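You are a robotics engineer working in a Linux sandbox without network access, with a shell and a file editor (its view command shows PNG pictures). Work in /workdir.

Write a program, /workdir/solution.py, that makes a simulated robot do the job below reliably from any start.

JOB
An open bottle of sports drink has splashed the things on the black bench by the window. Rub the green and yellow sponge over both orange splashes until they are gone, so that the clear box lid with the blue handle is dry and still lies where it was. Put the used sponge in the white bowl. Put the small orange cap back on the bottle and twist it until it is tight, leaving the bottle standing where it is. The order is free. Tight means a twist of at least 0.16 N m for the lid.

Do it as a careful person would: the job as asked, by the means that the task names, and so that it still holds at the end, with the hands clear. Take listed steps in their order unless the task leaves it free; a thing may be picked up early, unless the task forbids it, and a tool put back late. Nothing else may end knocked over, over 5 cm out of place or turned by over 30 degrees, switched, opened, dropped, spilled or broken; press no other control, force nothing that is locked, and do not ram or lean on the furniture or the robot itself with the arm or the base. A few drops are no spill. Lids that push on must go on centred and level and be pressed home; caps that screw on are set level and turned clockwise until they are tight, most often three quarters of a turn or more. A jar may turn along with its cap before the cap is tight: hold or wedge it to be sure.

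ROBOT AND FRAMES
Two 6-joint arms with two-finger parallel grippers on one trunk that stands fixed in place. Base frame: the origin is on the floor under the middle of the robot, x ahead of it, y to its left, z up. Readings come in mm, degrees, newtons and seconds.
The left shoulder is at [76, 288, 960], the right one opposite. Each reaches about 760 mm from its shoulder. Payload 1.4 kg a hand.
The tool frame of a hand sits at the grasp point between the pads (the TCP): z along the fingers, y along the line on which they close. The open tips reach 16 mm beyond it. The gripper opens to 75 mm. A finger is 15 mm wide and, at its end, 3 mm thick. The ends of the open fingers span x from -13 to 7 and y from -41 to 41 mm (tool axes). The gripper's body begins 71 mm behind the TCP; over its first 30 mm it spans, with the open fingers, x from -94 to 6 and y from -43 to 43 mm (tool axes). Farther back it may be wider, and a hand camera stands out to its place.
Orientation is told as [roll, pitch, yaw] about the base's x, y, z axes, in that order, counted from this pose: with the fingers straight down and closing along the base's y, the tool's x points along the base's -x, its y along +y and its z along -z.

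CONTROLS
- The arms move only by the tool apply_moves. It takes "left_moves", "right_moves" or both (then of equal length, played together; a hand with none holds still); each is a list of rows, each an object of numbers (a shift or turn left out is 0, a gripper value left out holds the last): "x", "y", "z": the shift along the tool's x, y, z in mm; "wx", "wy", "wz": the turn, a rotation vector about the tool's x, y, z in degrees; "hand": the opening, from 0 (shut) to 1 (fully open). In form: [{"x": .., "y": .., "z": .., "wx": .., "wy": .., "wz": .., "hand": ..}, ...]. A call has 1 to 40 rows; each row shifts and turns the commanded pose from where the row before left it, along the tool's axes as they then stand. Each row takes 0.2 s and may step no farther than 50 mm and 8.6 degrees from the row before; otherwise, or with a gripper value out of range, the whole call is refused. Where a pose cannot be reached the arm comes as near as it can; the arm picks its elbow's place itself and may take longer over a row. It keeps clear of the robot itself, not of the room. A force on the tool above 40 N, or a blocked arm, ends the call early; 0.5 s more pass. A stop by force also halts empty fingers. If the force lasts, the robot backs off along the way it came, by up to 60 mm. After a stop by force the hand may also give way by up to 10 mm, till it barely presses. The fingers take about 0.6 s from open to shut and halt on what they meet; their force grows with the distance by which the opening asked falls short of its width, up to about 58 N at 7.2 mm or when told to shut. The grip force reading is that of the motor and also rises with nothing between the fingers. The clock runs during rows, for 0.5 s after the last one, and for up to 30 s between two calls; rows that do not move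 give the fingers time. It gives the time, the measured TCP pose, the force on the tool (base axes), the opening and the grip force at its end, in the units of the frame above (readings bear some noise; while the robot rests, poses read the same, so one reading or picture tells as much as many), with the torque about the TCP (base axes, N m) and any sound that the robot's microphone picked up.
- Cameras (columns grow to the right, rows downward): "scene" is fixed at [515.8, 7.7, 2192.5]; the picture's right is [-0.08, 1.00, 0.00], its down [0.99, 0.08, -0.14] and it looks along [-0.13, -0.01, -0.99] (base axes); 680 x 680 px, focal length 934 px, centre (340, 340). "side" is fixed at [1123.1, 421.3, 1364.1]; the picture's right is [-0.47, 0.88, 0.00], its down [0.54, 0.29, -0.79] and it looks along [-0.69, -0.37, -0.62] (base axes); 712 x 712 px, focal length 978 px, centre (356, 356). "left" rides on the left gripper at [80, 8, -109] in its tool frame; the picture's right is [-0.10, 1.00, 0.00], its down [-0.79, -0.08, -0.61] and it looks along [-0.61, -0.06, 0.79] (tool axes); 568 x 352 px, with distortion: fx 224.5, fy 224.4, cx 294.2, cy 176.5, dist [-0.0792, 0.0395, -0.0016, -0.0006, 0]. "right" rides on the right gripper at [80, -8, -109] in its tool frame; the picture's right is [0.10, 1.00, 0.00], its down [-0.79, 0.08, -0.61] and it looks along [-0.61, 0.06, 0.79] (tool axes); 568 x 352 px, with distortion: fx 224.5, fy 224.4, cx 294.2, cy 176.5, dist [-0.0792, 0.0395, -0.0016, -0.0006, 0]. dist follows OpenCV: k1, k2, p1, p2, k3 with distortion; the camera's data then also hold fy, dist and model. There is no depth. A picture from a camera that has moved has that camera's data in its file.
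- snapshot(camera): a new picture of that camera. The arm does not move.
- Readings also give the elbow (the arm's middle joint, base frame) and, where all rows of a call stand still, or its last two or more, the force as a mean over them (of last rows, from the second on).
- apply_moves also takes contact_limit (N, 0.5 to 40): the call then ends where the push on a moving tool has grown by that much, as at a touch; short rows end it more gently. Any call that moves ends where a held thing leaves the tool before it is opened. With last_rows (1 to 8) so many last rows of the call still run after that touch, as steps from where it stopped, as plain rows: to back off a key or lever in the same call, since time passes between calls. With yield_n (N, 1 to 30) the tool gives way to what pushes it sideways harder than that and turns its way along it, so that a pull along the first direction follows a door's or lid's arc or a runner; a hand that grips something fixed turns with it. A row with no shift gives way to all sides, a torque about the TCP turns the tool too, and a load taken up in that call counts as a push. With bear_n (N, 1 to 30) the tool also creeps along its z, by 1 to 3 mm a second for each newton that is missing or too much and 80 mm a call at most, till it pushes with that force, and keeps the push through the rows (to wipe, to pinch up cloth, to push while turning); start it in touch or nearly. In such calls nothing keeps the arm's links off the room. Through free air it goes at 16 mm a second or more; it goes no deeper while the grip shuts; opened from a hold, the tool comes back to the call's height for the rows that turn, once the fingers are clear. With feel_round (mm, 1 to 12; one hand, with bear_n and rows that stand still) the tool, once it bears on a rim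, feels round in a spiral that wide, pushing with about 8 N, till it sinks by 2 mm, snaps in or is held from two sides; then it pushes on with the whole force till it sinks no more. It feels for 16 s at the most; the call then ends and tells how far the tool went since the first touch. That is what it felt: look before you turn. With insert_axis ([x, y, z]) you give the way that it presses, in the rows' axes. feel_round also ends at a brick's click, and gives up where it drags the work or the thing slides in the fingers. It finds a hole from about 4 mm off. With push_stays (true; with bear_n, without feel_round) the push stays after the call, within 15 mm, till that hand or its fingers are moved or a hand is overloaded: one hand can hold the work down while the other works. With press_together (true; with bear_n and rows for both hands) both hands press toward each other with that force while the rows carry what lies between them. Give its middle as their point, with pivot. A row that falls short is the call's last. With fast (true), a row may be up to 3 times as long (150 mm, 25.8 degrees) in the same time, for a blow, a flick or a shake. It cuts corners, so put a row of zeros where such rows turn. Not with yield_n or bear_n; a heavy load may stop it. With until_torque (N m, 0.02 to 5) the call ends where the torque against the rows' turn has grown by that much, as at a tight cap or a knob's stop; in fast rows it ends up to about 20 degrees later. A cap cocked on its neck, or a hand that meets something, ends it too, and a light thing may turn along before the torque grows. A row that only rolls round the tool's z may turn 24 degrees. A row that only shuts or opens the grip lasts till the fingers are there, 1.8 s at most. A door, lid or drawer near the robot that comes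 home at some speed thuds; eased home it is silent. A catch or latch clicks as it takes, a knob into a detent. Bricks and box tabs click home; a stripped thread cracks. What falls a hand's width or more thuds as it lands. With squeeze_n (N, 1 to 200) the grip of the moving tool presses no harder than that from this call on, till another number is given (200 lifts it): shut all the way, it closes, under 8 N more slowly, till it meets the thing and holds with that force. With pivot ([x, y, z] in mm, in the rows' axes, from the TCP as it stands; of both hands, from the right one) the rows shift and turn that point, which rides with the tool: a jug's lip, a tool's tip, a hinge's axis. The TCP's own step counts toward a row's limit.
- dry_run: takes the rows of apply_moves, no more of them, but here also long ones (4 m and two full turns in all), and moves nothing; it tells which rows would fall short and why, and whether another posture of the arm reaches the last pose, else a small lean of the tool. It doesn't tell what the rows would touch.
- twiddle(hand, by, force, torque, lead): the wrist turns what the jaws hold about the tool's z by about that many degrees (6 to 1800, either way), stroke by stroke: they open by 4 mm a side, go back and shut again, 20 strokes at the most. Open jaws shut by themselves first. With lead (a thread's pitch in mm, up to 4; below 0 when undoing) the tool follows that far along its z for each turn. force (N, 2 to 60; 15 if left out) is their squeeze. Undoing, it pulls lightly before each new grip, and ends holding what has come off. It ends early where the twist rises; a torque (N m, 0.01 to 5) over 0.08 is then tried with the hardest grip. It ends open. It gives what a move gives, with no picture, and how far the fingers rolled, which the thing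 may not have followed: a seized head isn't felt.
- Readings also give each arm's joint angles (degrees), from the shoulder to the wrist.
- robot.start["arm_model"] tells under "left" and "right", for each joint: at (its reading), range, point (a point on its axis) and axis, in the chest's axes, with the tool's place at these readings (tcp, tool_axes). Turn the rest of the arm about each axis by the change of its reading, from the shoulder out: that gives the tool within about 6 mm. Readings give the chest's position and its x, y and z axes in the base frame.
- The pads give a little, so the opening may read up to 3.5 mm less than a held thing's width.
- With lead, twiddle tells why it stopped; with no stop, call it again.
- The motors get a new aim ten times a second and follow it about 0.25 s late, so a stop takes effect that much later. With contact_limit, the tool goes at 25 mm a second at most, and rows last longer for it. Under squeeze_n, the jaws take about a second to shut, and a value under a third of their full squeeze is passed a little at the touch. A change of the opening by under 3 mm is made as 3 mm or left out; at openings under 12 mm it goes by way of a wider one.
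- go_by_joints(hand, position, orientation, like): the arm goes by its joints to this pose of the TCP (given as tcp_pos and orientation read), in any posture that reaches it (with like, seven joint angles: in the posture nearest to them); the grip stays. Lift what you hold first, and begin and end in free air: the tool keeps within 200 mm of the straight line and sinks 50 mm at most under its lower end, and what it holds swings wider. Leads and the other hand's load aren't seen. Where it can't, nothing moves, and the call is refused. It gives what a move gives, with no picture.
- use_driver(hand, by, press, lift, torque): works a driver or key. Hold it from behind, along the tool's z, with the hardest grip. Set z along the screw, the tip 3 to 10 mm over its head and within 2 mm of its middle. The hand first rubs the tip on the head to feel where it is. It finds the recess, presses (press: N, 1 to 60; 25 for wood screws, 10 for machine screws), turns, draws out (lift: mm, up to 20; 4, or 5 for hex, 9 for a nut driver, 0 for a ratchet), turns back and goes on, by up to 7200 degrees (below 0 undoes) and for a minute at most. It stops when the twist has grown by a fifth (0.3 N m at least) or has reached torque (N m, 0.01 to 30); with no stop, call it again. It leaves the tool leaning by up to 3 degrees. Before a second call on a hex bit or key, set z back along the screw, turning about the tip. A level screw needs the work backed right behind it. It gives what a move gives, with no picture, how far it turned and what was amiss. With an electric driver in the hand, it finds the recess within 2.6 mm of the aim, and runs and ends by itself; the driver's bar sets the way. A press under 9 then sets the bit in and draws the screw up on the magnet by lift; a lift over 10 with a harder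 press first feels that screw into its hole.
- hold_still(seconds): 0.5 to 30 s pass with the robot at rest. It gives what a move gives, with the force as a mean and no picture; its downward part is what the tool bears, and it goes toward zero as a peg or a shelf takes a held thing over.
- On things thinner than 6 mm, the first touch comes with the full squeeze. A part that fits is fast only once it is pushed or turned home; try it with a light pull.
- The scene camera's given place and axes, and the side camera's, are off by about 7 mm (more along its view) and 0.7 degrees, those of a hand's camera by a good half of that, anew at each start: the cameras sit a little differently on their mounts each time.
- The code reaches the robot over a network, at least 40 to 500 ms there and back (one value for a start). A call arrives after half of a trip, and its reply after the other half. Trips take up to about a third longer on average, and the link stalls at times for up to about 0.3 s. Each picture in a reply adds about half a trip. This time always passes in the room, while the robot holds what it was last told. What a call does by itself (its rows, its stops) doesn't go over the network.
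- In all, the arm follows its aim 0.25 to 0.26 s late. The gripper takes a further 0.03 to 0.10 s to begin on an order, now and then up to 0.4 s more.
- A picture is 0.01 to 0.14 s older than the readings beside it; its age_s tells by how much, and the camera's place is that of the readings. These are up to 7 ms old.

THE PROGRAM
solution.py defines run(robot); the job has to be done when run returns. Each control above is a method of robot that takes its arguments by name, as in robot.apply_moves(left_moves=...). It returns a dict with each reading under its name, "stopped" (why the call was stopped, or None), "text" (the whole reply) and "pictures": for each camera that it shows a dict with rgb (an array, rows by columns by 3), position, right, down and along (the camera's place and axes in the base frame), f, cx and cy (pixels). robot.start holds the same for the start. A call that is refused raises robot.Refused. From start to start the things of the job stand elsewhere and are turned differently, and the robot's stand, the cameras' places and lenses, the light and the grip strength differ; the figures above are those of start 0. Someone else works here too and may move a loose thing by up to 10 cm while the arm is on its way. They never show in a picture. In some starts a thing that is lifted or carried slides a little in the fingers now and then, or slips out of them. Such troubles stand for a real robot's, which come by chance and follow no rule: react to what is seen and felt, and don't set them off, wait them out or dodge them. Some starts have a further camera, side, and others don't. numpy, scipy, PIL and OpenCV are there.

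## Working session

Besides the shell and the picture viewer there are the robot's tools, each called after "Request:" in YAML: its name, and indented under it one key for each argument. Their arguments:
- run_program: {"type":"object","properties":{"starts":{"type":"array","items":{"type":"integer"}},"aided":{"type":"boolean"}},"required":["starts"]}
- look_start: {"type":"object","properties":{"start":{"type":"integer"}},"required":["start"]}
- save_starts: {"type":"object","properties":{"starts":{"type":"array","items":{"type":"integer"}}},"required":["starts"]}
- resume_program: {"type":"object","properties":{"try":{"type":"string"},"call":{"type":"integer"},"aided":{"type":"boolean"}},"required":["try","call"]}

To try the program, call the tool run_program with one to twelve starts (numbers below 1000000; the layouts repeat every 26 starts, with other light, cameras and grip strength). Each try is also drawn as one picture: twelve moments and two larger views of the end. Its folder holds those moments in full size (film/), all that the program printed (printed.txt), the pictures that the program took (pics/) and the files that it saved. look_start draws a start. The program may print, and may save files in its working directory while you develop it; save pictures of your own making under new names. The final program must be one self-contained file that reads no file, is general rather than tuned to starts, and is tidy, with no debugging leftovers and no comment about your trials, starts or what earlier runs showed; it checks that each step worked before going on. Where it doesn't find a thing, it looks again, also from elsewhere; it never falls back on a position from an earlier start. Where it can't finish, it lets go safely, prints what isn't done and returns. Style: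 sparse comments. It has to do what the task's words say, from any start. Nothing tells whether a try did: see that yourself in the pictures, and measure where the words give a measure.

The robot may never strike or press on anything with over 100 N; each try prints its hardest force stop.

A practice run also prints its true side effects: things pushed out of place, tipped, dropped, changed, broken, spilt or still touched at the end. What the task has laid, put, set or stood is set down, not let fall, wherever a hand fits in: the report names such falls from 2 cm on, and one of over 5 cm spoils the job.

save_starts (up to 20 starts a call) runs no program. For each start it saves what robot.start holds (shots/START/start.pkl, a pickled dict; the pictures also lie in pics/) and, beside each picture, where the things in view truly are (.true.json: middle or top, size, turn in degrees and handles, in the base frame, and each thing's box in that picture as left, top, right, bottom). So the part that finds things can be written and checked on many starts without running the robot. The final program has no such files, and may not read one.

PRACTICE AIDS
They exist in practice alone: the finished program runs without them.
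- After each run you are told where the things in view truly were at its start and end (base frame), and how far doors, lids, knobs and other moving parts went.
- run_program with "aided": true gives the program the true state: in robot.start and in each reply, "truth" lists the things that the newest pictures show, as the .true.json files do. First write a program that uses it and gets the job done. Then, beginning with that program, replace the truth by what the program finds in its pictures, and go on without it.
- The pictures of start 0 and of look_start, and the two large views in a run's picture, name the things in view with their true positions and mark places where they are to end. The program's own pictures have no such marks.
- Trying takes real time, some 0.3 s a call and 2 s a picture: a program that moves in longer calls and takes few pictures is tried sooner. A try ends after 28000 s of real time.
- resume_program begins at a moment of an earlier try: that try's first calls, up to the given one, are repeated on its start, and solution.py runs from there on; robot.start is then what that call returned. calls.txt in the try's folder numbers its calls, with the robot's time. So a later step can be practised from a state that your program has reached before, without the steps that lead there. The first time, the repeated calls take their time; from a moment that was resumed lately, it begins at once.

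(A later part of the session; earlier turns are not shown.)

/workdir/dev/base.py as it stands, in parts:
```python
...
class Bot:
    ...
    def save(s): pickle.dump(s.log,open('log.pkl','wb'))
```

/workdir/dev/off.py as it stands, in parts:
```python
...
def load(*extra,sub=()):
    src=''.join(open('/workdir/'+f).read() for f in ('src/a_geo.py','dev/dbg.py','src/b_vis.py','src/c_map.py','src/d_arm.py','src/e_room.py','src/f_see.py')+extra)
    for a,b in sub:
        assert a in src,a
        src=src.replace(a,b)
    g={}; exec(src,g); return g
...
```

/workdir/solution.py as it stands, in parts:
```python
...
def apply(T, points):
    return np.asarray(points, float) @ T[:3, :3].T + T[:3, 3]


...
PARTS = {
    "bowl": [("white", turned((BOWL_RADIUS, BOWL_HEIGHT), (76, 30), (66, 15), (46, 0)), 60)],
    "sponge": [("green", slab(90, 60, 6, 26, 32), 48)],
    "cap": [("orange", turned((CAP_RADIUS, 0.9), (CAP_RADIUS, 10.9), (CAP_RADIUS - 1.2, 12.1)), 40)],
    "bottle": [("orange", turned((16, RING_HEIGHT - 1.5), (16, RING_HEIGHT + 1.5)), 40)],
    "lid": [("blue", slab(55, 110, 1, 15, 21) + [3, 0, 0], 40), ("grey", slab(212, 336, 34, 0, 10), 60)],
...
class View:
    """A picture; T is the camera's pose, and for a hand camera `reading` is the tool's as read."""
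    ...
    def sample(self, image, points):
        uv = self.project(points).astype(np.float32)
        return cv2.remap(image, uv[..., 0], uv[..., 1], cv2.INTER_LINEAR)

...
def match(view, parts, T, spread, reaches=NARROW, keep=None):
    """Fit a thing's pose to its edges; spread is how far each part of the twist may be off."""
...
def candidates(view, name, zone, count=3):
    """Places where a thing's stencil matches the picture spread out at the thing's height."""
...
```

```bash
cd /workdir; sed -n 1050,1526p solution.py
```

```text
            ends = [y.min() + half, y.max() - half] if np.ptp(y) > 2 * half else [(y.min() + y.max()) / 2]
            lanes += list(sign * np.clip(ends, *LANE_RANGE))
    return lanes


class Wiper:
    """Wipes the lid with the left hand and brings the sponge to the bowl, if need be by way of the right hand."""

    def __init__(self, left, right):
        self.left, self.right = left, right
        self.hand, self.wet, self.wiped = left, np.zeros(LID_GRID.shape[:2], bool), False
        self.rounds, self.swapped = 0, False

    @staticmethod
    def grasps(hand, sponge, things):
        """Ways to take the sponge, the best first: its pose in the tool, and what Hand.pick needs."""
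        options = []
        for higher in (0, 8):
            for yaw, tilt, along in product(heading(sponge) + np.array([0, 180]), range(0, 46, 5), (0, -12)):
                frame = pose(sponge[:3, 3], rot([0, 0, yaw]))
                T = straddle(frame @ pose([along, 0, 0]), yaw, tilt, TIP_HEIGHT["sponge"] + higher)
                lowest = T if higher or hand.perched("sponge", sponge) else shifted(T, -8 * UP)
                gap = room_above(hand.side, lowest, FULL_OPENING, things) if hand.arm.reaches(lowest, 505) else 0
                if gap > 2:
                    merit = min(gap, 15) - 0.3 * abs(tilt - 15) + 0.3 * along
                    options.append((merit, inverse(T) @ frame, (yaw, tilt, along, higher)))
            if options:
                break
        return [option[1:] for option in sorted(options, key=lambda option: -option[0])]

    def into_bowl(self, hand, grip, stretch=505.0):
        """The sponge's pose in the bowl's frame that this hand reaches best, or None."""
        bowl, things = self.hand.where("bowl"), self.hand.things("sponge")
        toward = bearing(hand.side, bowl[:3, 3])
        for short in (0, 6, 12):
            for swing in sorted(range(-90, 91, 15), key=abs):
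                spot = pose(bowl[:3, 3], rot([0, 0, toward])) @ pose([-short, 0, 6 + short / 2], rot([0, 0, swing]))
                T = spot @ inverse(grip)
                if hand.arm.reaches(T, stretch) and room_above(hand.side, T, FULL_OPENING, things) > 2:
                    return inverse(bowl) @ spot

    def on_lid(self, x, y, height=0.0):
        """The sponge's pose across the lid, x counted away from the robot."""
        lid = self.left.where("lid")
        across = rot([0, 0, wrap(heading(lid), 180)])
        return pose(apply(lid, [0, y, LID_HEIGHT + height]) + across @ [x, 0, 0], across)

    def can_wipe(self, grip):
        return all(self.left.arm.reaches(self.on_lid(x, y) @ inverse(grip))
                   for x in (-STROKE, STROKE - 10) for y in lanes_over(self.wet))

    def inspect(self):
        """Note which points of the lid are wet. Where it was wet, a faint tint counts, and so does being hidden."""
        hand = self.left
        views = hand.picture(8), hand.picture_from_above()
        seen = set.union(*[hand.observe(view, ["lid"]) for view in views])
        fits = [match(view, PARTS["lid"], hand.where("lid"), flat(2)) for view in views]
        if not seen and max(fit.quality for fit in fits) < 0.25:
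            raise Trouble("the lid is not where it was")
        (near, in_near), (far, in_far) = [splashes(fit.view, fit.T) for fit in fits]
        tone, unseen = np.maximum(near, far) * LID_ENDS, self.wet & ~in_near & ~in_far
        self.wet = (tone > 0.2) | (tone > 0.07) & grown(self.wet, 2) | unseen & (unseen.sum() > 25)

    def stroke(self, lane):
        """Draw the sponge across the lid toward the robot; pushed away, the soft arm would dig in."""
        hand, arm = self.left, self.left.arm

        def at(x, height=0.0):
            return self.on_lid(x, lane, height) @ inverse(hand.grip)

        start = next((x for x in np.arange(STROKE, 0, -5) if arm.reaches(at(x), 503)), None)
        if start is None:
            raise Trouble("the lid is out of reach")
        arm.move(at(start, 25))
        hand.confirm()
        arm.move(at(start, 4), step=6)
        arm.feel_down(at(start), point=hand.grip[:3, 3], steps=14)
        height = arm.T[2, 3] - at(start)[2, 3]
        arm.follow([arm.as_read(at(x, height)) for x in np.arange(start - 5, -STROKE - 1, -5)],
                   force=RUB, point=hand.grip[:3, 3])
        arm.move(shifted(arm.T, 28 * UP), step=8)

    def wipe(self):
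        """Rub while it helps, each lane twice for the sake of a film too thin to show."""
        for count in range(4):
            before, far_end = self.wet.sum(), -np.sign(lanes_over(self.wet)[0])
            self.left.carry(self.on_lid(-25, (20, 50)[count % 2] * far_end, 35))
            self.inspect()
            if not self.wet.any() or count and self.wet.sum() > before / 3:
                break
            for lane in lanes_over(self.wet) * 2:
                self.stroke(lane)
        self.rounds += 1
        self.wiped = not self.wet.any() or self.rounds == 3

    def pass_over(self, *takers):
        """Set the sponge on the bench where one of these hands has a choice of grasps that suit."""
        for choice in (4, 1):
            for taker in takers:
                for spot in self.hand.free_spots():
                    grasps = self.grasps(taker, spot, self.hand.things())
                    if sum(self.suits(taker, grip) for grip, _ in grasps) >= choice:
                        self.hand.put_on_bench(spot)
                        return self.change_to(taker)
        raise Trouble("no room to pass the sponge on")

    def change_to(self, hand):
        if hand is not self.hand:
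            self.hand.go_to(*REST)
            self.hand.survey.places.pop("sponge", None)
        self.hand = hand
        hand.look_around("sponge", "bowl")

    def suits(self, hand, grip):
        if hand is self.left and not self.wiped:
            return self.can_wipe(grip)
        return not self.wiped or self.into_bowl(hand, grip) is not None

    def fetch(self):
        hand = self.hand
        grasps = self.grasps(hand, hand.where("sponge"), hand.things("sponge"))
        if not grasps:
            other, sponge = self.right if hand is self.left else self.left, hand.where("sponge")
            if self.grasps(other, sponge, hand.things("sponge")) and not self.swapped:
                self.swapped = True
                self.change_to(other)
            else:
                hand.make_room("sponge", lambda things: len(self.grasps(hand, sponge, things)))
            raise Trouble("no room for the hand at the sponge")
        suited = [(grip, way) for grip, way in grasps if self.suits(hand, grip)] or grasps
        way = next((way for stretch in (493, 505) for grip, way in suited
                    if self.into_bowl(hand, grip, stretch) is not None), suited[0][1])
        hand.pick("sponge", *way)

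    def lay_in_bowl(self, inside):
        """Afterwards the bowl's middle has to look greener than its wall."""
        hand = self.hand
        hand.carry(shifted(hand.where("bowl") @ inside, 60 * UP))
        hand.confirm("bowl")
        hand.set_down(hand.where("bowl") @ inside)
        view, bowl = hand.picture(), hand.where("bowl")
        tone = view.rgb @ np.float32([-0.5, 1, -0.5]) / (view.colour["grey"] + 30)
        middle, wall = [np.median(view.sample(tone, apply(bowl, points)[None]))
                        for points in (turned((10, 38), (20, 38)), circle(75, 42))]
        if middle < wall + 0.05:
            raise Trouble("the sponge is not in the bowl")

    def work(self):
        self.hand.look_around("bowl", *[] if self.hand.held else ["sponge"], *[] if self.wiped else ["lid"])
        for outlook in OUTLOOKS:
            if not self.wiped and not self.wet.any():
                self.left.go_to(*outlook)
                self.inspect()
        self.wiped = self.wiped or not self.wet.any()
        for _ in range(6):
            hand, other = self.hand, self.right if self.hand is self.left else self.left
            if not hand.held:
                self.fetch()
            if not self.wiped and hand is self.left and self.can_wipe(hand.grip):
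                self.wipe()
            inside = self.into_bowl(hand, hand.grip) if self.wiped else None
            if inside is not None:
                return self.lay_in_bowl(inside)
            self.pass_over(*[hand, other] if self.wiped else [self.left])
        raise Trouble("the sponge does not get to the bowl")


SEAT_DEPTH, OFF_CENTRE = 6.5, 8.0
HOOK_START, HOOK_TIP, STEADY_STRETCH = (9, 0, 9.5), 11.0, 480.0
PRESS, TIGHT, WRIST_DRAG, TORQUE_NOISE = 30.0, 0.16, 0.08, 0.05
WRIST_ABOVE_CAP, TWIST_STEP = 17.0, 8.0
NEARLY_HOME = 255.0  # a little short of three quarters of a turn
CAPPED = [("orange", turned((16, RING_HEIGHT - 1), (CAP_RADIUS, 215.3), (CAP_RADIUS - 1.2, 216.5)), 48)]


class Capper:
    """Puts the cap on with the right hand. Offsets are the cap's mouth from the neck's top: outward, left, up."""

    def __init__(self, hand):
        self.hand, self.arm = hand, hand.arm
        self.neck = self.turn = self.drag = None
        self.on_neck = self.level = False
        self.total = self.tightness = 0.0

    def best_grasp(self, cap, tilts, things=None):
        """The merit, yaw and tilt of the best way to reach a cap on the bench; merit is below 0 if there is none."""
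        things, options = things or self.hand.things("cap"), [(-1, 0, 0)]
        for tilt in tilts:
            for yaw in range(-120, 121, 10):
                T = straddle(cap, yaw, tilt)
                if Posture("right", T).reachable(508) and self.arm.reaches(T):
                    gap = room_above("right", T, OPENING["cap"], things)
                    if gap > 3:
                        blind = hidden(apply(T, self.arm.mount[:3, 3]), apply(cap, circle(16, 3, 6)), things).mean()
                        merit = 30 + min(gap, 25) - 0.5 * abs(tilt - 15) - 0.02 * abs(yaw) - 12 * blind
                        options.append((merit, yaw, tilt))
        return max(options)

    def fetch(self):
        """Take the cap; a hand that has to lean far for it sees the neck badly, so it first brings it nearer."""
        hand = self.hand
        for again in (False, True):
            cap = hand.where("cap")
            if self.best_grasp(cap, range(0, 51, 5))[0] < 0:
                hand.make_room("cap", lambda things: self.best_grasp(cap, range(0, 51, 10), things)[0])
            merit, yaw, tilt = self.best_grasp(hand.where("cap"), range(0, 21, 5))
            if merit < 0:
                merit, yaw, tilt = self.best_grasp(hand.where("cap"), range(25, 51, 5))
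            if merit < 0:
                raise Trouble("no room for the hand at the cap")
            hand.pick("cap", yaw, tilt)
            if tilt <= 20 or again:
                return
            merit, spot = max(((self.best_grasp(spot, (15, 20))[0], spot) for spot in islice(hand.free_spots(), 60)),
                              key=lambda option: option[0], default=(-1, None))
            if merit < 36:
                return
            hand.put_on_bench(spot)
            hand.look_around("cap")

    def aim(self, offset, turn=None, tip=0.0):
        """The tool's pose for an offset, with the cap turned and its outer side tipped down."""
        turn = self.turn if turn is None else turn
        return self.neck @ pose(offset, rot([0, tip, 0]) @ rot([0, 0, turn])) @ inverse(self.hand.grip)

    @property
    def offset(self):
        return (inverse(self.neck) @ self.arm.T @ self.hand.grip)[:3, 3]

    def set_neck(self, bottle):
        top = apply(bottle, BOTTLE_HEIGHT * UP)
        self.neck = pose(top, rot([0, 0, bearing("right", top)]))

    def turn_range(self):
        turns = [turn for turn in range(-120, 121, 5) if self.arm.reaches(self.aim([0, 0, 0], turn), roll=108)]
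        if len(turns) < 12:
            raise Trouble("the bottle is out of reach")
        return min(turns), max(turns)

    def sight(self, height=None):
        """Find the held cap and the bottle's ring in one picture; height is the cap's, where a touch tells it."""
        self.hand.check_hold()
        view = self.hand.picture(1, hide_held=False)
        eye, expected = view.T[:3, 3], view.tool @ self.hand.grip
        cap = match(view, PARTS["cap"], expected, flat(3))
        askew = match(view, PARTS["cap"], expected, np.array([8, 8, 0, 3, 3, 0.0]))
        pivot = twist_between(expected, askew.T)[:3] @ view.tool[:3, 1]
        if cap.quality < 0.6 and askew.quality > 0.8 and abs(pivot) > 11:
            raise Trouble("the cap has turned in the fingers")
        ray = unit(cap.T[:3, 3] - eye)
        away = (expected[:3, 3] - eye) @ ray if height is None else (self.neck[2, 3] + height - eye[2]) / ray[2]
        view.hide(apply(cap.T, PARTS["cap"][0][1]), 1)
        guesses = [self.neck[:3, 3], eye + away * ray]
        ring = max((match(view, PARTS["bottle"], pose([x, y, self.neck[2, 3] - BOTTLE_HEIGHT]), flat(4))
                    for x, y, _ in guesses), key=lambda sight: sight.good)
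        if max(cap.quality, askew.quality - 0.2) < 0.5 or ring.good < 10:
            return False
        self.hand.grip[:3, 3] = apply(inverse(view.tool), eye + away * ray)
        self.neck[:2, 3] = ring.T[:2, 3]
        return True

    def bear(self, outward, push, tip=0.0):
        """Lean on what is under the cap."""
        T = self.aim([outward, 0, self.offset[2] - 1], tip=tip)
        self.arm.follow([self.arm.as_read(T)] * 3, force=-push * UP, point=self.hand.grip[:3, 3])

    def lift(self):
        self.arm.move(self.aim(self.offset * [1, 1, 0] + 9 * UP), step=2)

    def find_neck(self, turns):
        for turn in turns:
            self.turn = turn
            if np.linalg.norm(self.offset[:2]) > 30:
                self.arm.travel(self.aim([0, 0, 35]))
            else:
                self.arm.move(self.aim([0, 0, 35]))
            self.hand.confirm("bottle")
            self.set_neck(self.hand.where("bottle"))

    def touch_rim(self):
        """Rest the cap on the rim, too far out to sink over it; the height tells how far away the neck is."""
        self.arm.move(self.aim([OFF_CENTRE, 0, 10]), step=6)
        self.sight()
        self.arm.move(self.aim([OFF_CENTRE, 0, 1]), step=2)
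        self.arm.feel_down(self.aim([OFF_CENTRE, 0, 0]), point=self.hand.grip[:3, 3])
        ray = self.neck[:3, 3] - apply(self.arm.T, self.arm.mount[:3, 3])
        self.neck[:3, 3] += ray * self.offset[2] / ray[2]
        self.lift()

    def way_to_hook(self):
        """The cap's turn and tip; both are less at a far bottle, as a nearly straight arm strays."""
        def stretch(way):
            return max(STEADY_STRETCH, Posture("right", self.arm.as_read(self.aim(HOOK_START, *way))).stretch)

        turn = min(self.turn_range()[1] - 5, 85)
        return min([(turn - 8 * less, HOOK_TIP - less) for less in range(4)], key=stretch)

    def hook(self, tip):
        """Bring the tipped cap in aslant, so that its low side catches the neck, and lay it level."""
        self.arm.move(self.aim(HOOK_START, tip=tip), step=3)
        self.sight()
        for _ in range(4):
            if abs(self.offset[1]) < 0.5:
                break
            self.arm.move(self.aim(HOOK_START, tip=tip), step=3)
        self.arm.follow([self.arm.as_read(self.aim([d, 0, d + 0.5], tip=tip)) for d in np.arange(8, -4.1, -1)])
        for outward, push, share in ((-2, 2.5, 1), (-1.5, 2.5, 0.6), (-1, 3, 0.3), (0, 3, 0), (0, 5, 0)):
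            self.bear(outward, push, tip * share)

    def seated(self):
        sunk = abs(self.offset[2] + SEAT_DEPTH) < 2.7
        return sunk and (not self.sight(-SEAT_DEPTH) or np.linalg.norm(self.offset[:2]) < 3)

    def seat(self):
        self.set_neck(self.hand.where("bottle"))
        last, tip = self.way_to_hook()
        self.find_neck([0, last / 2, last])
        for _ in range(4):
            self.touch_rim()
            self.hook(tip)
            if self.seated():
                self.hand.held, self.on_neck, self.total, self.tightness = None, True, 0.0, 0.0
                return
            self.lift()
        raise Trouble("the cap does not go over the neck")

    def twist(self, angles, push):
        """Turn clockwise about the cap's axis, bearing on it with this force; returns the torque read."""
        T = self.arm.T
        centre = apply(T, self.hand.grip[:3, 3])
        poses = [pose(centre, rot([0, 0, -angle])) @ pose(-centre) @ T for angle in angles]
        self.arm.follow([self.arm.as_read(T) for T in poses], force=push, point=self.hand.grip[:3, 3], afresh=True)
        if -push[2] >= PRESS and self.arm.force[2] < 10 or np.linalg.norm(self.offset[:2]) > 30:
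            raise Trouble("the push on the cap has given way")
        return self.arm.torque[2]

    @property
    def turned_to(self):
        return heading(inverse(self.neck) @ self.arm.T @ self.hand.grip)

    def stroke(self, push, most):
        """Turn by at most so many steps, as far as the wrist goes or till the cap resists; the push keeps the
        bottle from turning along. Returns the twist if the cap resisted from the first."""
        start, end = self.total + self.turned_to, max(self.turn_range()[0] + 15, -75)
        self.twist([0] * 4, push)
        idle = np.mean([self.twist([0] * 2, push) for _ in range(2)])
        drag, felt = idle + WRIST_DRAG if self.drag is None else self.drag, []
        while self.turned_to > end and len(felt) < most:
            felt.append(self.twist([TWIST_STEP / 2, TWIST_STEP], push))
            self.total = start - self.turned_to
            usual = np.median(([max(drag, idle + WRIST_DRAG)] * 8 + felt)[-11:-3])
            at_once = len(felt) == 2 and np.mean(felt) > drag + TIGHT + TORQUE_NOISE
            if at_once or len(felt) > 2 and np.mean(felt[-3:]) > usual + 0.085:
                break
        if len(felt) > 7:
            self.drag = np.mean(felt[:5])
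        for share in (0.5, 0.25, 0.1, 0):
            self.twist([0] * 2, share * push)
        self.let_go()
        return np.mean(sorted(felt)[-2:]) - drag if 1 < len(felt) < 5 else 0.0

    def let_go(self):
        self.arm.grip(48)
        self.arm.move(shifted(self.arm.T, 25 * UP), step=8)

    def find_cap(self):
        """Centre on the cap where it sits on the neck; returns whether it sits level."""
        view = self.hand.picture(1)
        guesses = self.neck[:3, 3] - BOTTLE_HEIGHT * UP + np.vstack([np.zeros(3), circle(12, 0, 6)])
        cap = max((match(view, CAPPED, pose(guess), flat(5), WIDE) for guess in guesses), key=lambda sight: sight.good)
        top = apply(cap.T, turned((5, 216), (10, 216)))[None]
        tone = np.median(view.sample(view.colour["orange"] / (view.colour["grey"] + 30), top))
        if tone < 0.25:
            self.on_neck = False
            raise Trouble("the cap is not on the bottle")
        if cap.quality > 0.4:
            self.neck[:2, 3] = cap.T[:2, 3]
        return match(view, CAPPED, cap.T, np.array([0, 0, 0, 5, 5, 5.0])).quality > 0.72

    def regrip(self):
        """Take the cap on the neck with the wrist right above it, where the push is steadiest."""
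        self.hand.grip = inverse(straddle(np.eye(4), 0, WRIST_ABOVE_CAP))
        self.turn = min(self.turn_range()[1] - 5, 85)
        turns = np.linspace(self.turned_to, self.turn, 30)
        self.arm.follow([self.arm.as_read(self.aim([0, 0, 20], turn)) for turn in turns])
        self.level = False
        for height in (12, -SEAT_DEPTH):
            self.arm.move(self.aim([0, 0, height]), step=6)
            self.level |= self.find_cap()
        self.arm.settle(self.aim([0, 0, -SEAT_DEPTH]))
        self.arm.grip(20, squeeze_n=CAP_SQUEEZE)
        if not self.hand.holds("cap"):
            raise Trouble("the fingers missed the cap")

    def screw(self):
        """Stroke by stroke till the cap is tight; a twist that is only just enough is given a second time.
        A cocked cap resists as well, so the twist counts only on a level one."""
        self.arm.relax()
        if self.arm.T[2, 2] > -np.cos(np.radians(28)):
            self.let_go()
            self.regrip()
        # A stretched arm tends to drag the bottle in, so the short last strokes push a little outward.
        outward, left = self.neck[:3, 0], self.neck[:3, 1]
        slant = np.interp((self.neck[:3, 3] - ARM_ROOT["right"]) @ outward, (320, 440), (0.02, 0.07))
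        for _ in range(8):
            before, stood, steps = self.tightness, self.neck[:3, 3].copy(), (NEARLY_HOME - self.total) / TWIST_STEP
            short = steps < 3
            twist = self.stroke(1.1 * PRESS * (slant * outward - UP), 4) if short else self.stroke(-PRESS * UP, steps)
            if self.level and self.total > 180:
                self.tightness = max(before, twist)
            if before > TIGHT or self.tightness > TIGHT + TORQUE_NOISE:
                self.find_cap()
                return
            self.regrip()
            if short:  # a bottle that leans on the outer edge of its foot rolls to the left
                slant -= 0.01 * np.clip((self.neck[:3, 3] - stood) @ left, -5, 5)
        raise Trouble("the cap does not come tight")

    def work(self):
        hand = self.hand
        if self.on_neck:
            self.regrip()
        else:
            if hand.held:
                hand.look_around("bottle")
                hand.put_on_bench()
            hand.look_around("cap", "bottle")
            self.fetch()
            self.seat()
        self.screw()


def carry_out(job, tries=8):
    """Work at a job, starting over after trouble. Returns None, or what kept it from being done."""
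    problem = None
    for _ in range(tries):
        try:
            if problem:
                job.hand.recover()
            return job.work()
        except Exception as trouble:
            problem = str(trouble) or type(trouble).__name__
            print(f"Interrupted: {problem}.")
    return problem


def withdraw(hand, troubled=False):
    """Set down whatever is still held, and take the hand away."""
    for _ in range(3):
        try:
            if troubled:
                hand.recover()
            if hand.held:
                hand.put_on_bench()
            return hand.go_to(*REST)
        except Exception as trouble:
            troubled = True
            print(f"Interrupted while withdrawing: {trouble}.")


def run(robot):
    left, right = Hand(robot, "left"), Hand(robot, "right")
    withdraw(right)

    wiper = Wiper(left, right)
    problem = carry_out(wiper)
    withdraw(wiper.hand, bool(problem))
    print("The lid is dry." if wiper.wiped and not wiper.wet.any() else "Not done: the lid is not dry.")
    print(f"Not done: the sponge is not in the bowl ({problem})." if problem else "The sponge is in the bowl.")

    capper = Capper(right)
    problem = carry_out(capper)
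    withdraw(right, bool(problem))
    if problem:
        print(f"Not done: the cap is not tight on the bottle ({problem}).")
    else:
        print(f"The cap is on, turned by {capper.total:.0f} degrees and twisted with {capper.tightness:.2f} N m.")
```

```bash
cd /workdir; python - <<'E'
import glob,os
from PIL import Image, ImageDraw
ds=sorted(glob.glob('runs/052_*'))
im=Image.open(sorted(glob.glob(ds[0]+'/film/*'))[0]); print(im.size)
for part in range(2):
    W=400
    M=Image.new('RGB',(W*4,W*3))
    for k,d in enumerate(ds[part*6:part*6+6]):
        fs=sorted(glob.glob(d+'/film/*'))
        for j,f in enumerate((fs[0],fs[-1])):
            i=Image.open(f).convert('RGB').resize((W,W),Image.LANCZOS)
            ImageDraw.Draw(i).text((4,4),d[-6:]+' '+os.path.basename(f),fill=(255,255,0))
            M.paste(i,(((k%2)*2+j)*W,(k//2)*W))
    M.save(f'/tmp/m052_{part}.png')
E
ls runs/052_start176427/pics | head -50; ls runs/052_start176427/pics | wc -l
```

```text
(640, 400)
000_left.json
000_left.png
000_right.json
000_right.png
000_scene.json
000_scene.png
000_side.json
000_side.png
005_left.json
005_left.png
007_left.json
007_left.png
011_left.json
011_left.png
014_left.json
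014_left.png
017_left.json
017_left.png
019_left.json
019_left.png
020_left.json
020_left.png
021_scene.json
021_scene.png
023_left.json
023_left.png
024_scene.json
024_scene.png
028_left.json
028_left.png
030_left.json
030_left.png
038_left.json
038_left.png
052_left.json
052_left.png
053_scene.json
053_scene.png
055_left.json
055_left.png
067_left.json
067_left.png
080_left.json
080_left.png
091_left.json
091_left.png
107_left.json
107_left.png
108_scene.json
108_scene.png
104
```

```bash
cd /workdir; python - <<'E'
import glob,os
from PIL import Image, ImageDraw
ds=sorted(glob.glob('runs/052_*'))
for part in range(2):
    W,H=680,300
    M=Image.new('RGB',(W*2,H*6))
    for k,d in enumerate(ds[part*6:part*6+6]):
        fs=sorted(glob.glob(d+'/pics/*_scene.png'))
        for j,f in enumerate((fs[0],fs[-1])):
            i=Image.open(f).convert('RGB').crop((0,300,680,600))
            ImageDraw.Draw(i).text((4,4),d[-6:]+' '+os.path.basename(f),fill=(255,255,0))
            M.paste(i,(j*W,k*H))
    M.save(f'/tmp/m052_{part}.png')
# end views
for part in range(2):
    M=Image.new('RGB',(1280,400*3))
    for k,d in enumerate(ds[part*6:part*6+6]):
        f=Image.open(d+'/film.png').convert('RGB')
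        a=f.crop((120,600,520,1000)); b=f.crop((840,640,1080,1000))
        ImageDraw.Draw(a).text((4,4),d[-6:],fill=(255,255,0))
        M.paste(a,((k%2)*640,(k//2)*400)); M.paste(b,((k%2)*640+400,(k//2)*400))
    M.save(f'/tmp/e052_{part}.png')
E
```

```text
(no output)
```

View /tmp/m052_0.png

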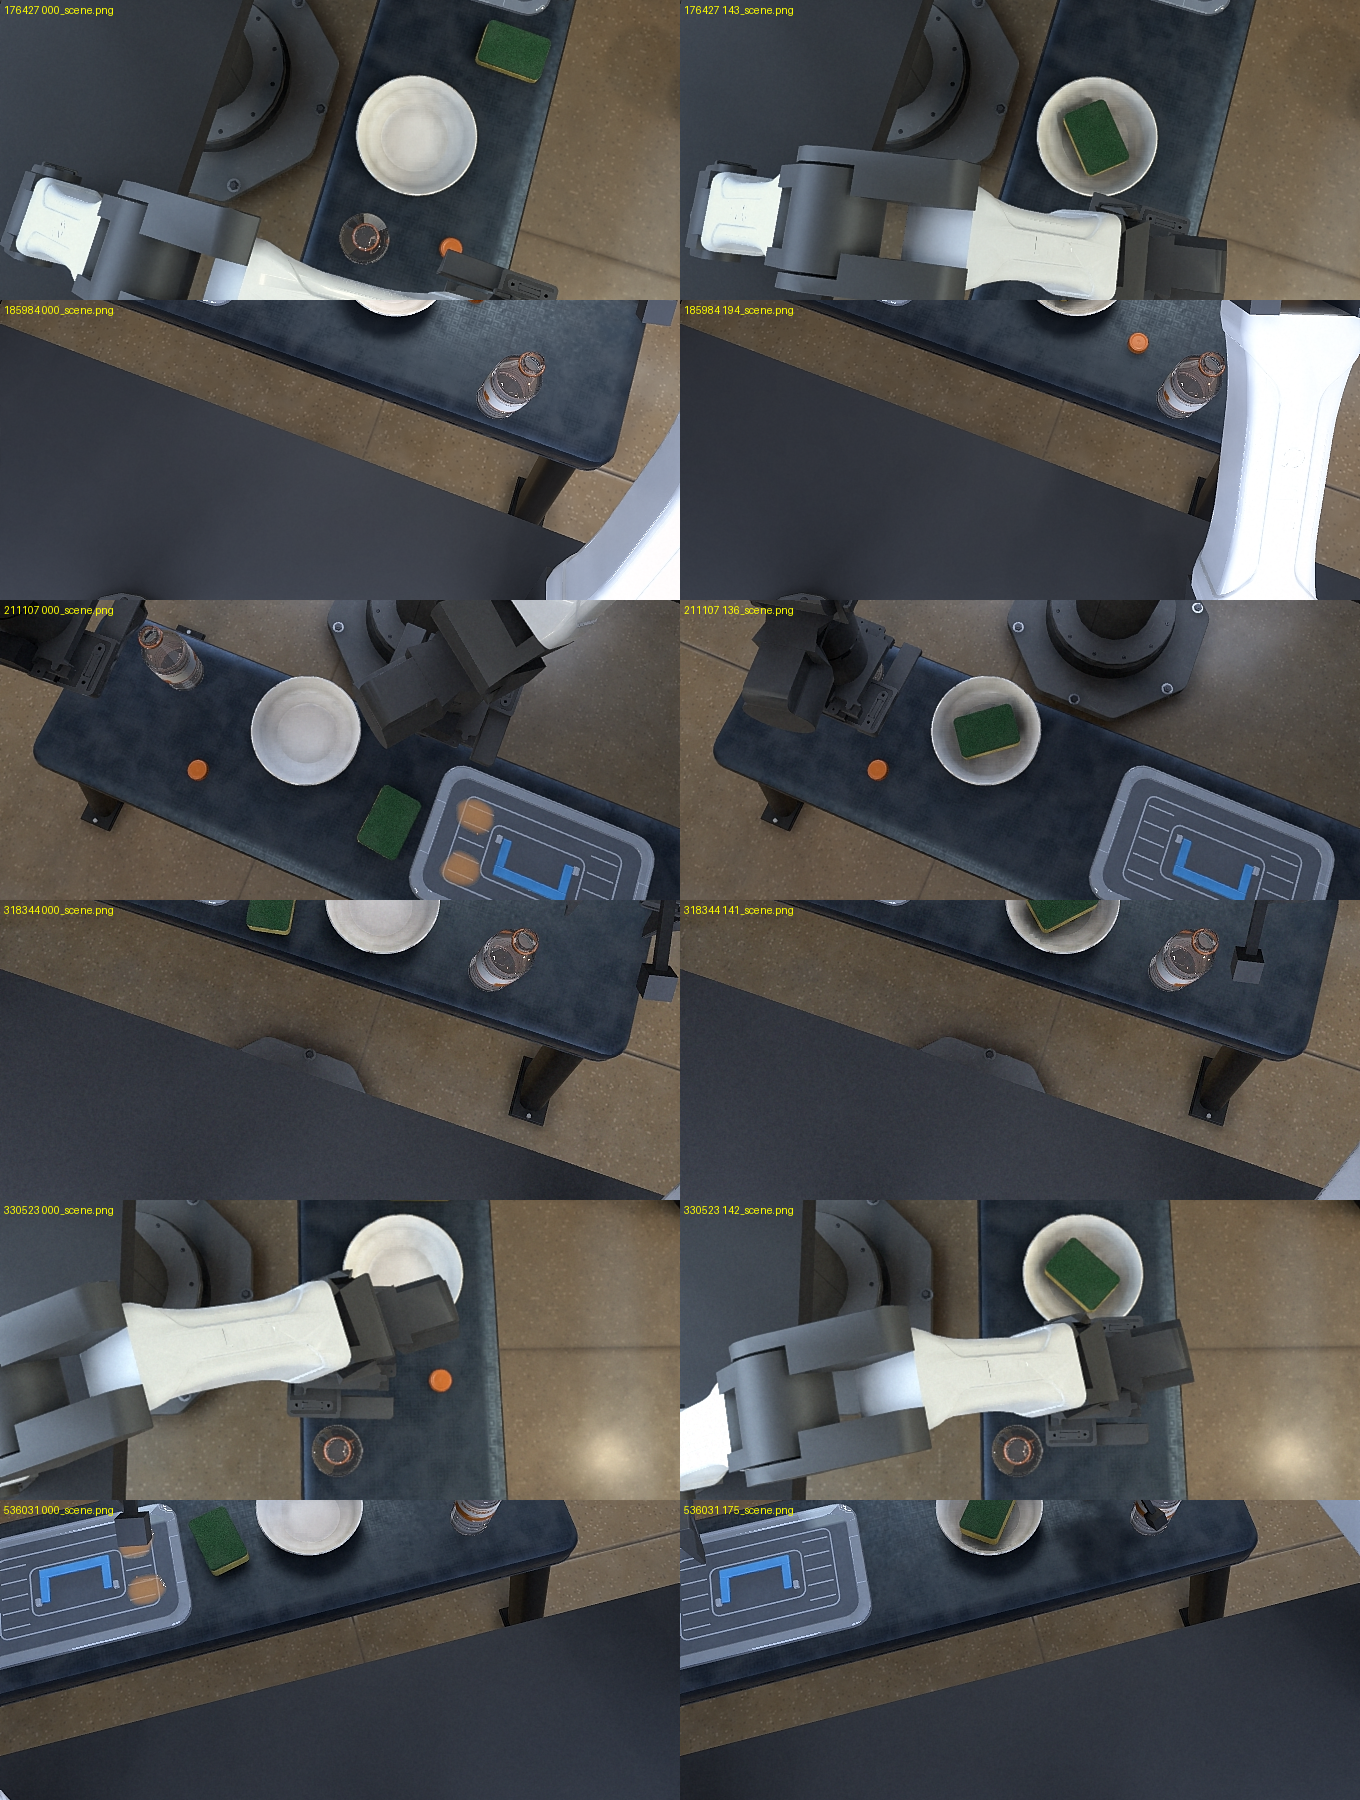

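```bash
cd /workdir; python - <<'E'
import glob,os,json
import numpy as np
from PIL import Image, ImageDraw
import solution as S
def view(f):
    d=json.load(open(f[:-4]+'.json')); d['rgb']=np.array(Image.open(f).convert('RGB'))
    return S.View('scene',d)
ds=sorted(glob.glob('runs/052_*'))
X,Y=np.meshgrid(np.arange(-115,115,0.9),np.arange(-180,180,0.9))
G=np.stack([X,Y,np.full_like(X,13.)],-1)
h,w=X.shape
M=Image.new('RGB',(w*6+40,h*4),(255,255,255))
for k,d in enumerate(ds):
    fs=sorted(glob.glob(d+'/pics/*_scene.png'))
    vs=[view(f) for f in fs]
    best=None
    for v in vs[::-1][:4]:
        for sc,g in S.candidates(v,'lid',S.BENCH_ZONE,1):
            s=S.match(v,S.PARTS['lid'],g,np.array([2,2,8,10,10,10.]))
            if best is None or s.quality*sc>best[0]: best=(s.quality*sc,s.T)
    T=best[1]
    for j,(v,f) in enumerate(((vs[0],fs[0]),(vs[-1],fs[-1]))):
        i=Image.fromarray(np.clip(v.sample(v.rgb,S.apply(T,G))*1.25,0,255).astype('uint8'))
        ImageDraw.Draw(i).text((4,4),d[-6:]+' '+os.path.basename(f),fill=(255,255,0))
        M.paste(i,((k%3)*(2*w+20)+j*w,(k//3)*h))
M.save('/tmp/lids052.png'); print(M.size)
E
```

```text
(1576, 1600)
```

View /tmp/lids052.png

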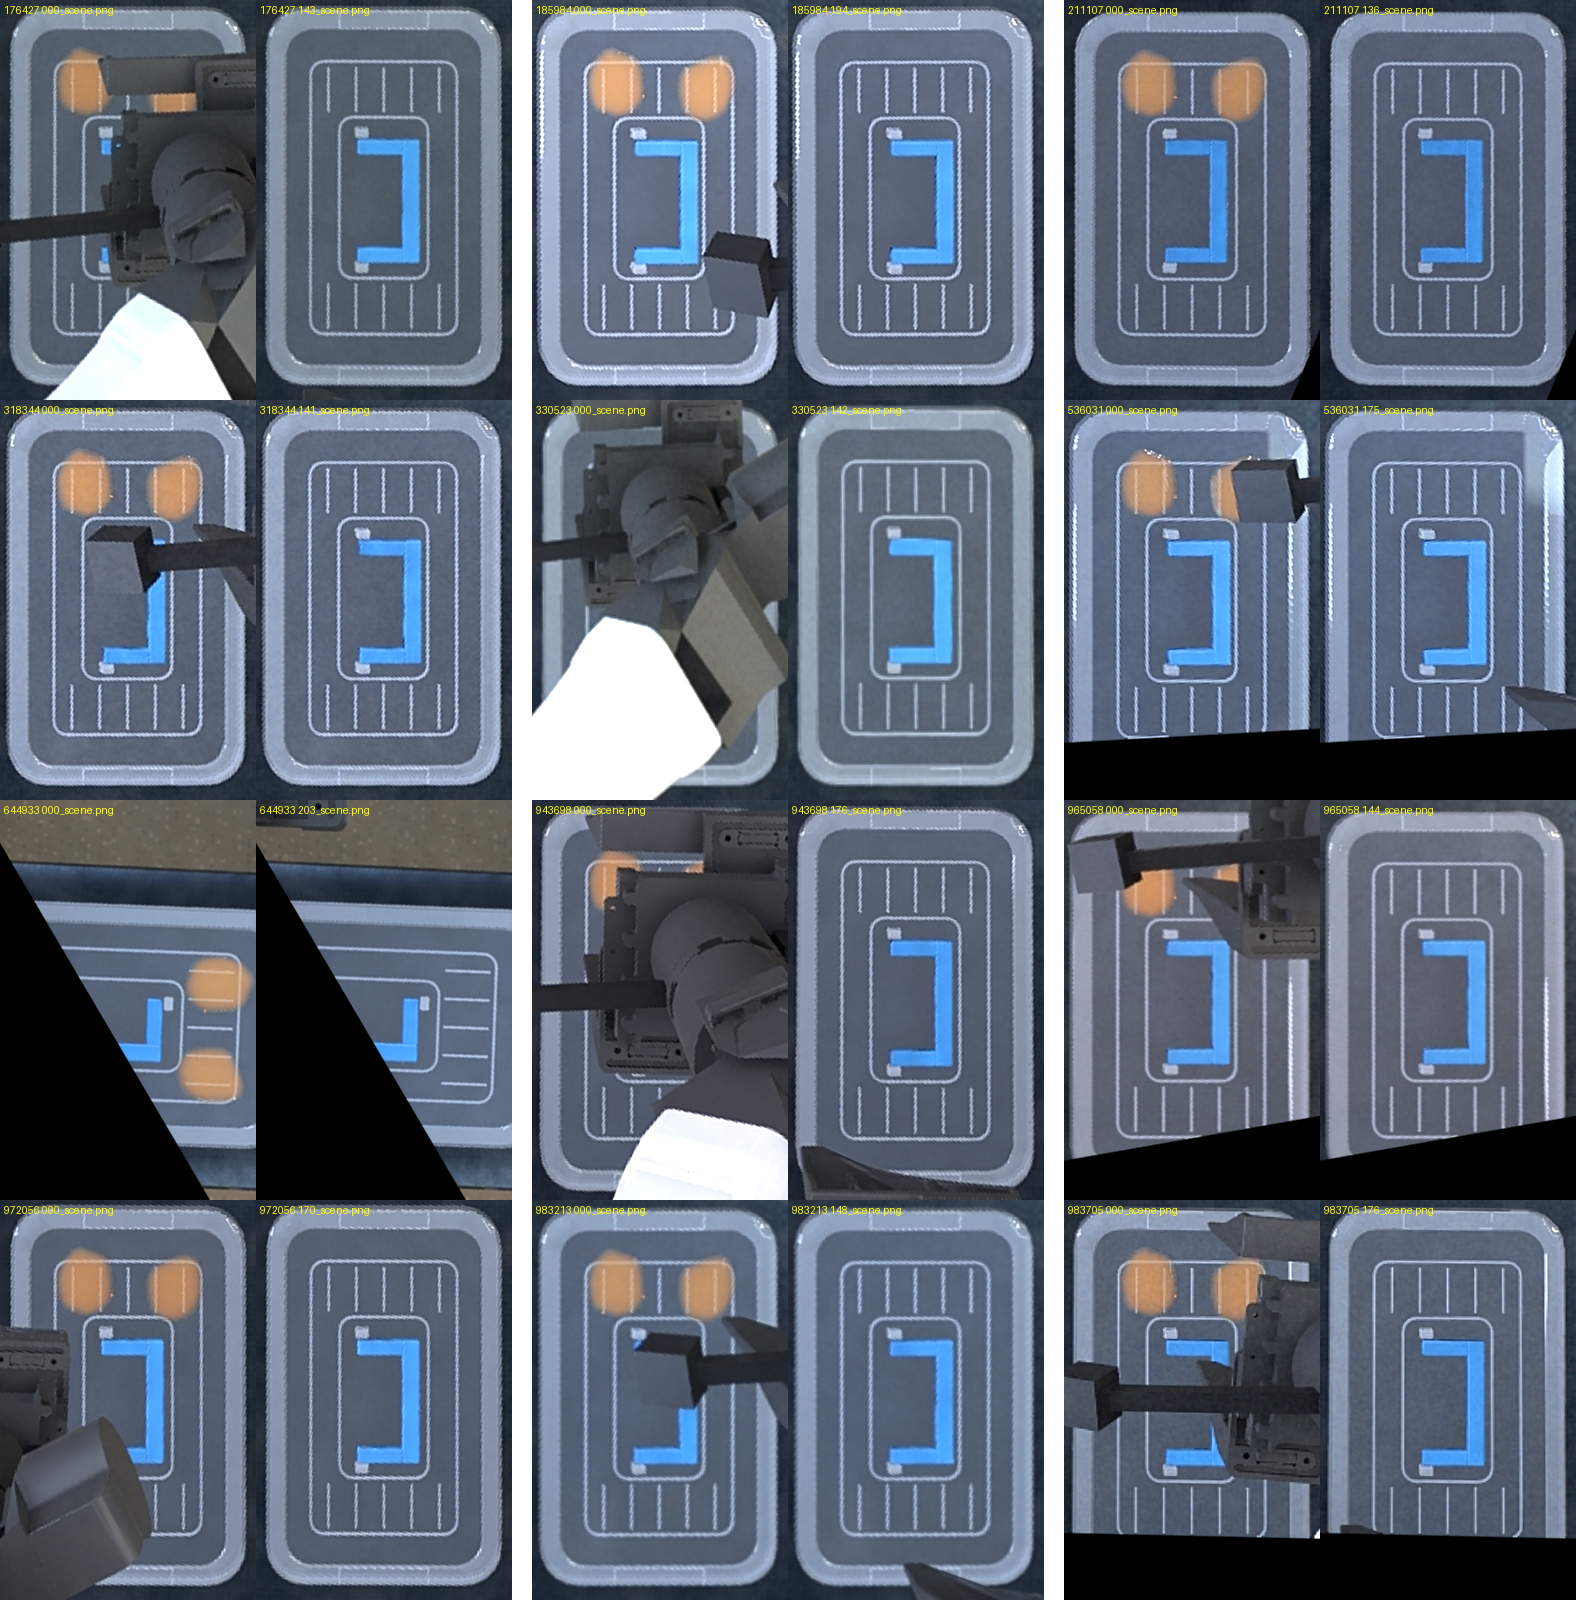

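View /tmp/e052_0.png

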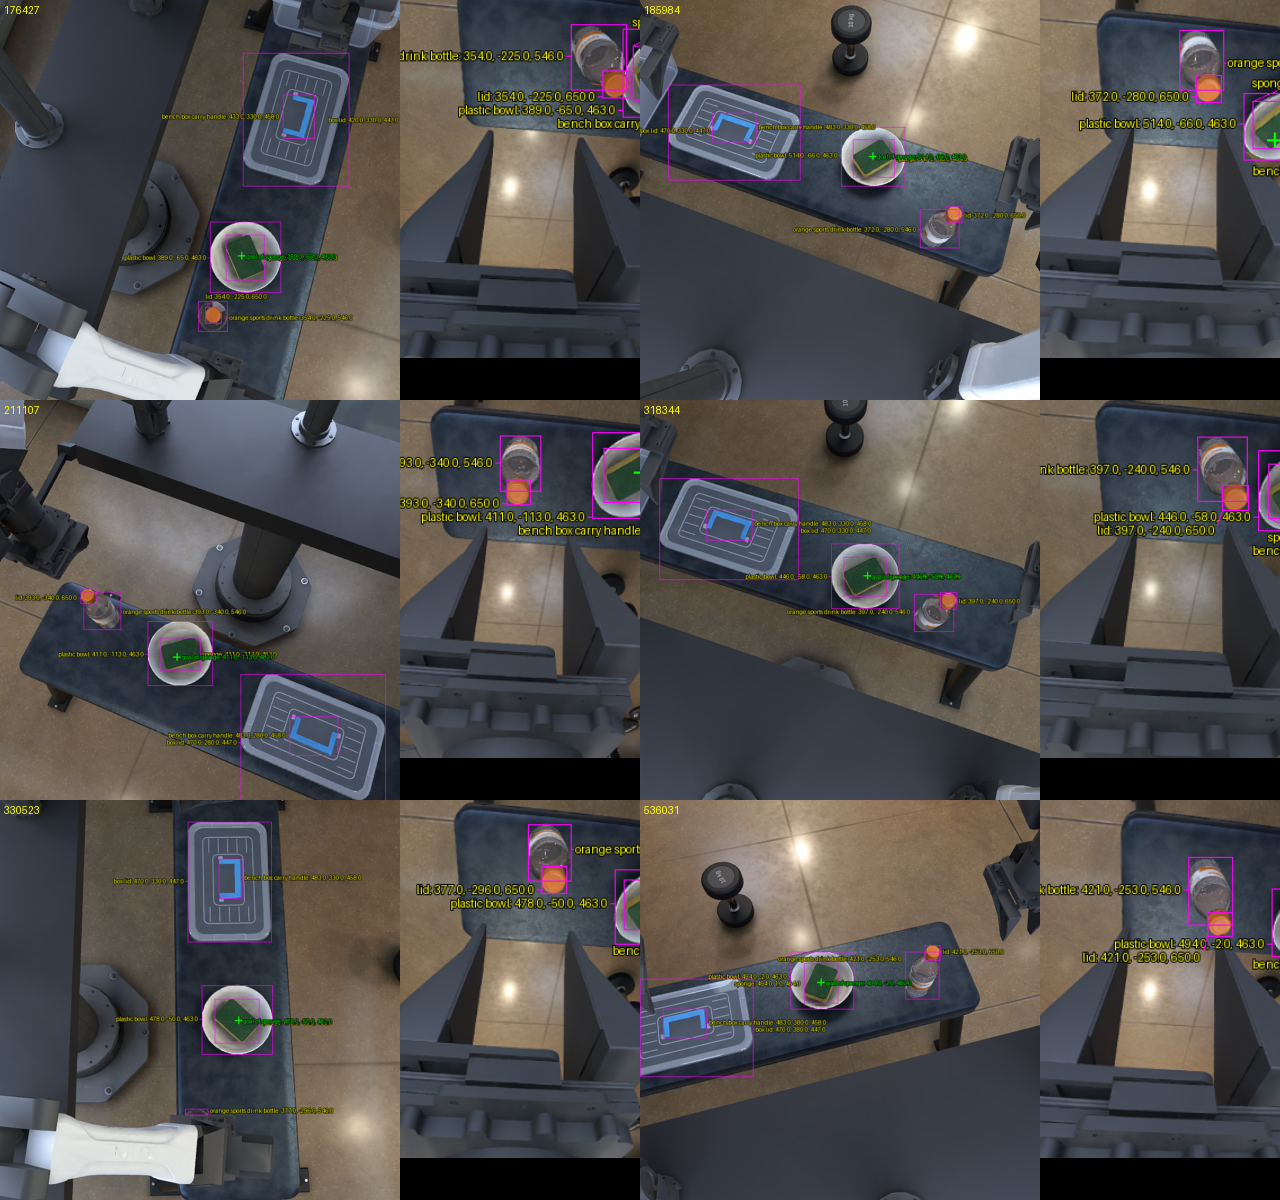

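View /tmp/e052_1.png

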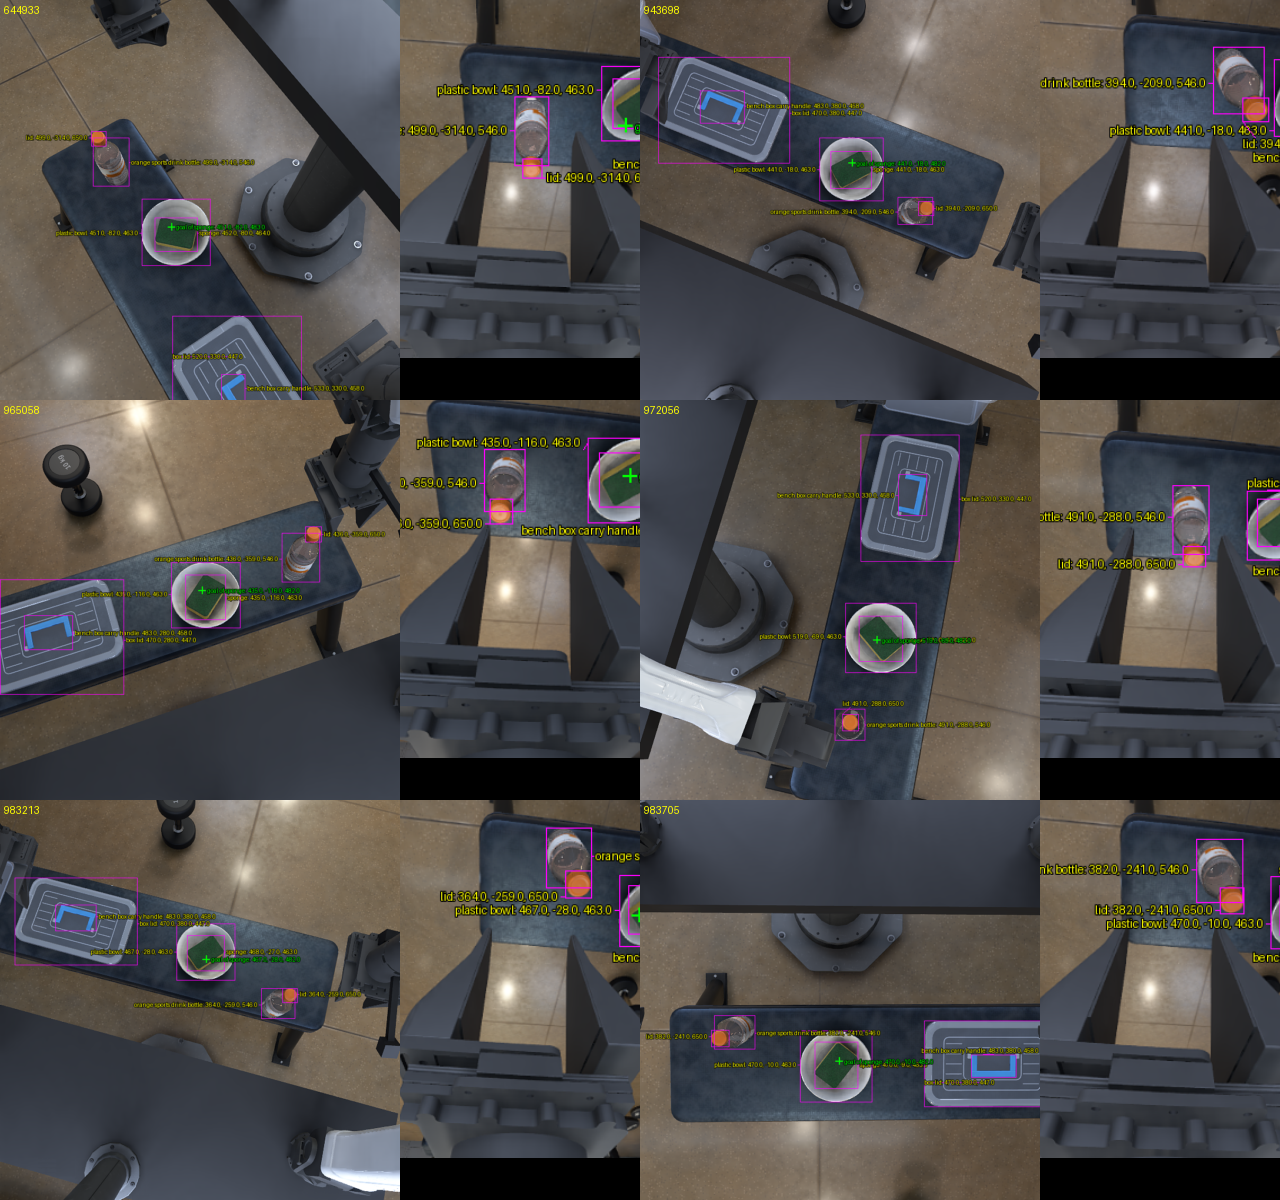

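```bash
cd /workdir; ls dev src; echo; tail -40 runs/052_start644933/calls.txt | cut -c1-220; echo; ls runs/051_start5200; tail -40 runs/051_start5200/printed.txt | cut -c1-260
```

```text
dev:
all.sh
b.sh
base.py
build.sh
cal.pkl
cal.py
cal2.py
caps.pkl
common.py
crop.py
cs.sh
cur.py
dbg.py
e1.py
e10.py
e11.py
e12.py
e13.py
e14.py
e15.py
e16.py
e17.py
e18.py
e19.py
e2.py
e3.py
e4.py
e42a.png
e42b.png
e5.py
e6.py
e7.py
e8.py
e9.py
ed.py
f.sh
fault.py
faults.txt
kin.py
lay.py
log.txt
m0.png
m1.png
mm.py
mo.py
mont.py
o36.txt
off.py
pic.py
replay.py
s.sh
seat.py
sp.pkl
sum.py
t1.py
t10.py
t11.py
t12.py
t13.py
t14.py
t15.py
t16.py
t17.py
t18.py
t19.py
t2.py
t20.py
t21.py
t22.py
t23.py
t24.py
t25.py
t26.py
t27.py
t28.py
t29.py
t3.py
t30.py
t31.py
t32.py
t33.py
t34.py
t35.py
t36.py
t37.py
t38.py
t39.py
t4.py
t40.py
t41.py
t42.py
t43.py
t44.py
t45.py
t46.py
t47.py
t48.py
t5.py
t6.py
t7.py
t8.py
t9.py
taken
tidy.py
tip.py
tip2.py
vis.py

src:
a_geo.py
b_vis.py
c_map.py
d_arm.py
e_room.py
f_see.py
g_cap.py
h_wipe.py
i_run.py

252 444.9 s apply_moves
253 446.1 s apply_moves
254 447.8 s apply_moves
255 448.9 s apply_moves
256 450.1 s apply_moves
257 451.2 s apply_moves
258 452.4 s apply_moves
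259 453.6 s apply_moves
260 454.8 s apply_moves
261 456.0 s apply_moves
262 457.1 s apply_moves
263 458.3 s apply_moves
264 459.7 s apply_moves
265 460.9 s apply_moves
266 462.1 s apply_moves
267 463.3 s apply_moves
268 464.4 s apply_moves
269 465.6 s apply_moves
270 466.8 s apply_moves
271 469.0 s apply_moves
272 475.9 s apply_moves
273 477.7 s apply_moves
274 478.0 s snapshot
275 480.4 s apply_moves
276 480.6 s snapshot
277 482.3 s apply_moves
278 484.0 s apply_moves
279 485.2 s apply_moves
280 486.4 s apply_moves
281 487.5 s apply_moves
282 488.7 s apply_moves
283 489.9 s apply_moves
284 491.1 s apply_moves
285 492.3 s apply_moves
286 493.4 s apply_moves
287 494.6 s apply_moves
288 496.7 s apply_moves
289 497.0 s snapshot
290 499.1 s apply_moves
291 503.5 s apply_moves

calls.txt
film
film.png
log.txt
pics
printed.txt
rec.pkl
solution.py
The lid is dry.
The sponge is in the bowl.
The cap is on, turned by 278 degrees and twisted with 0.22 N m.
```

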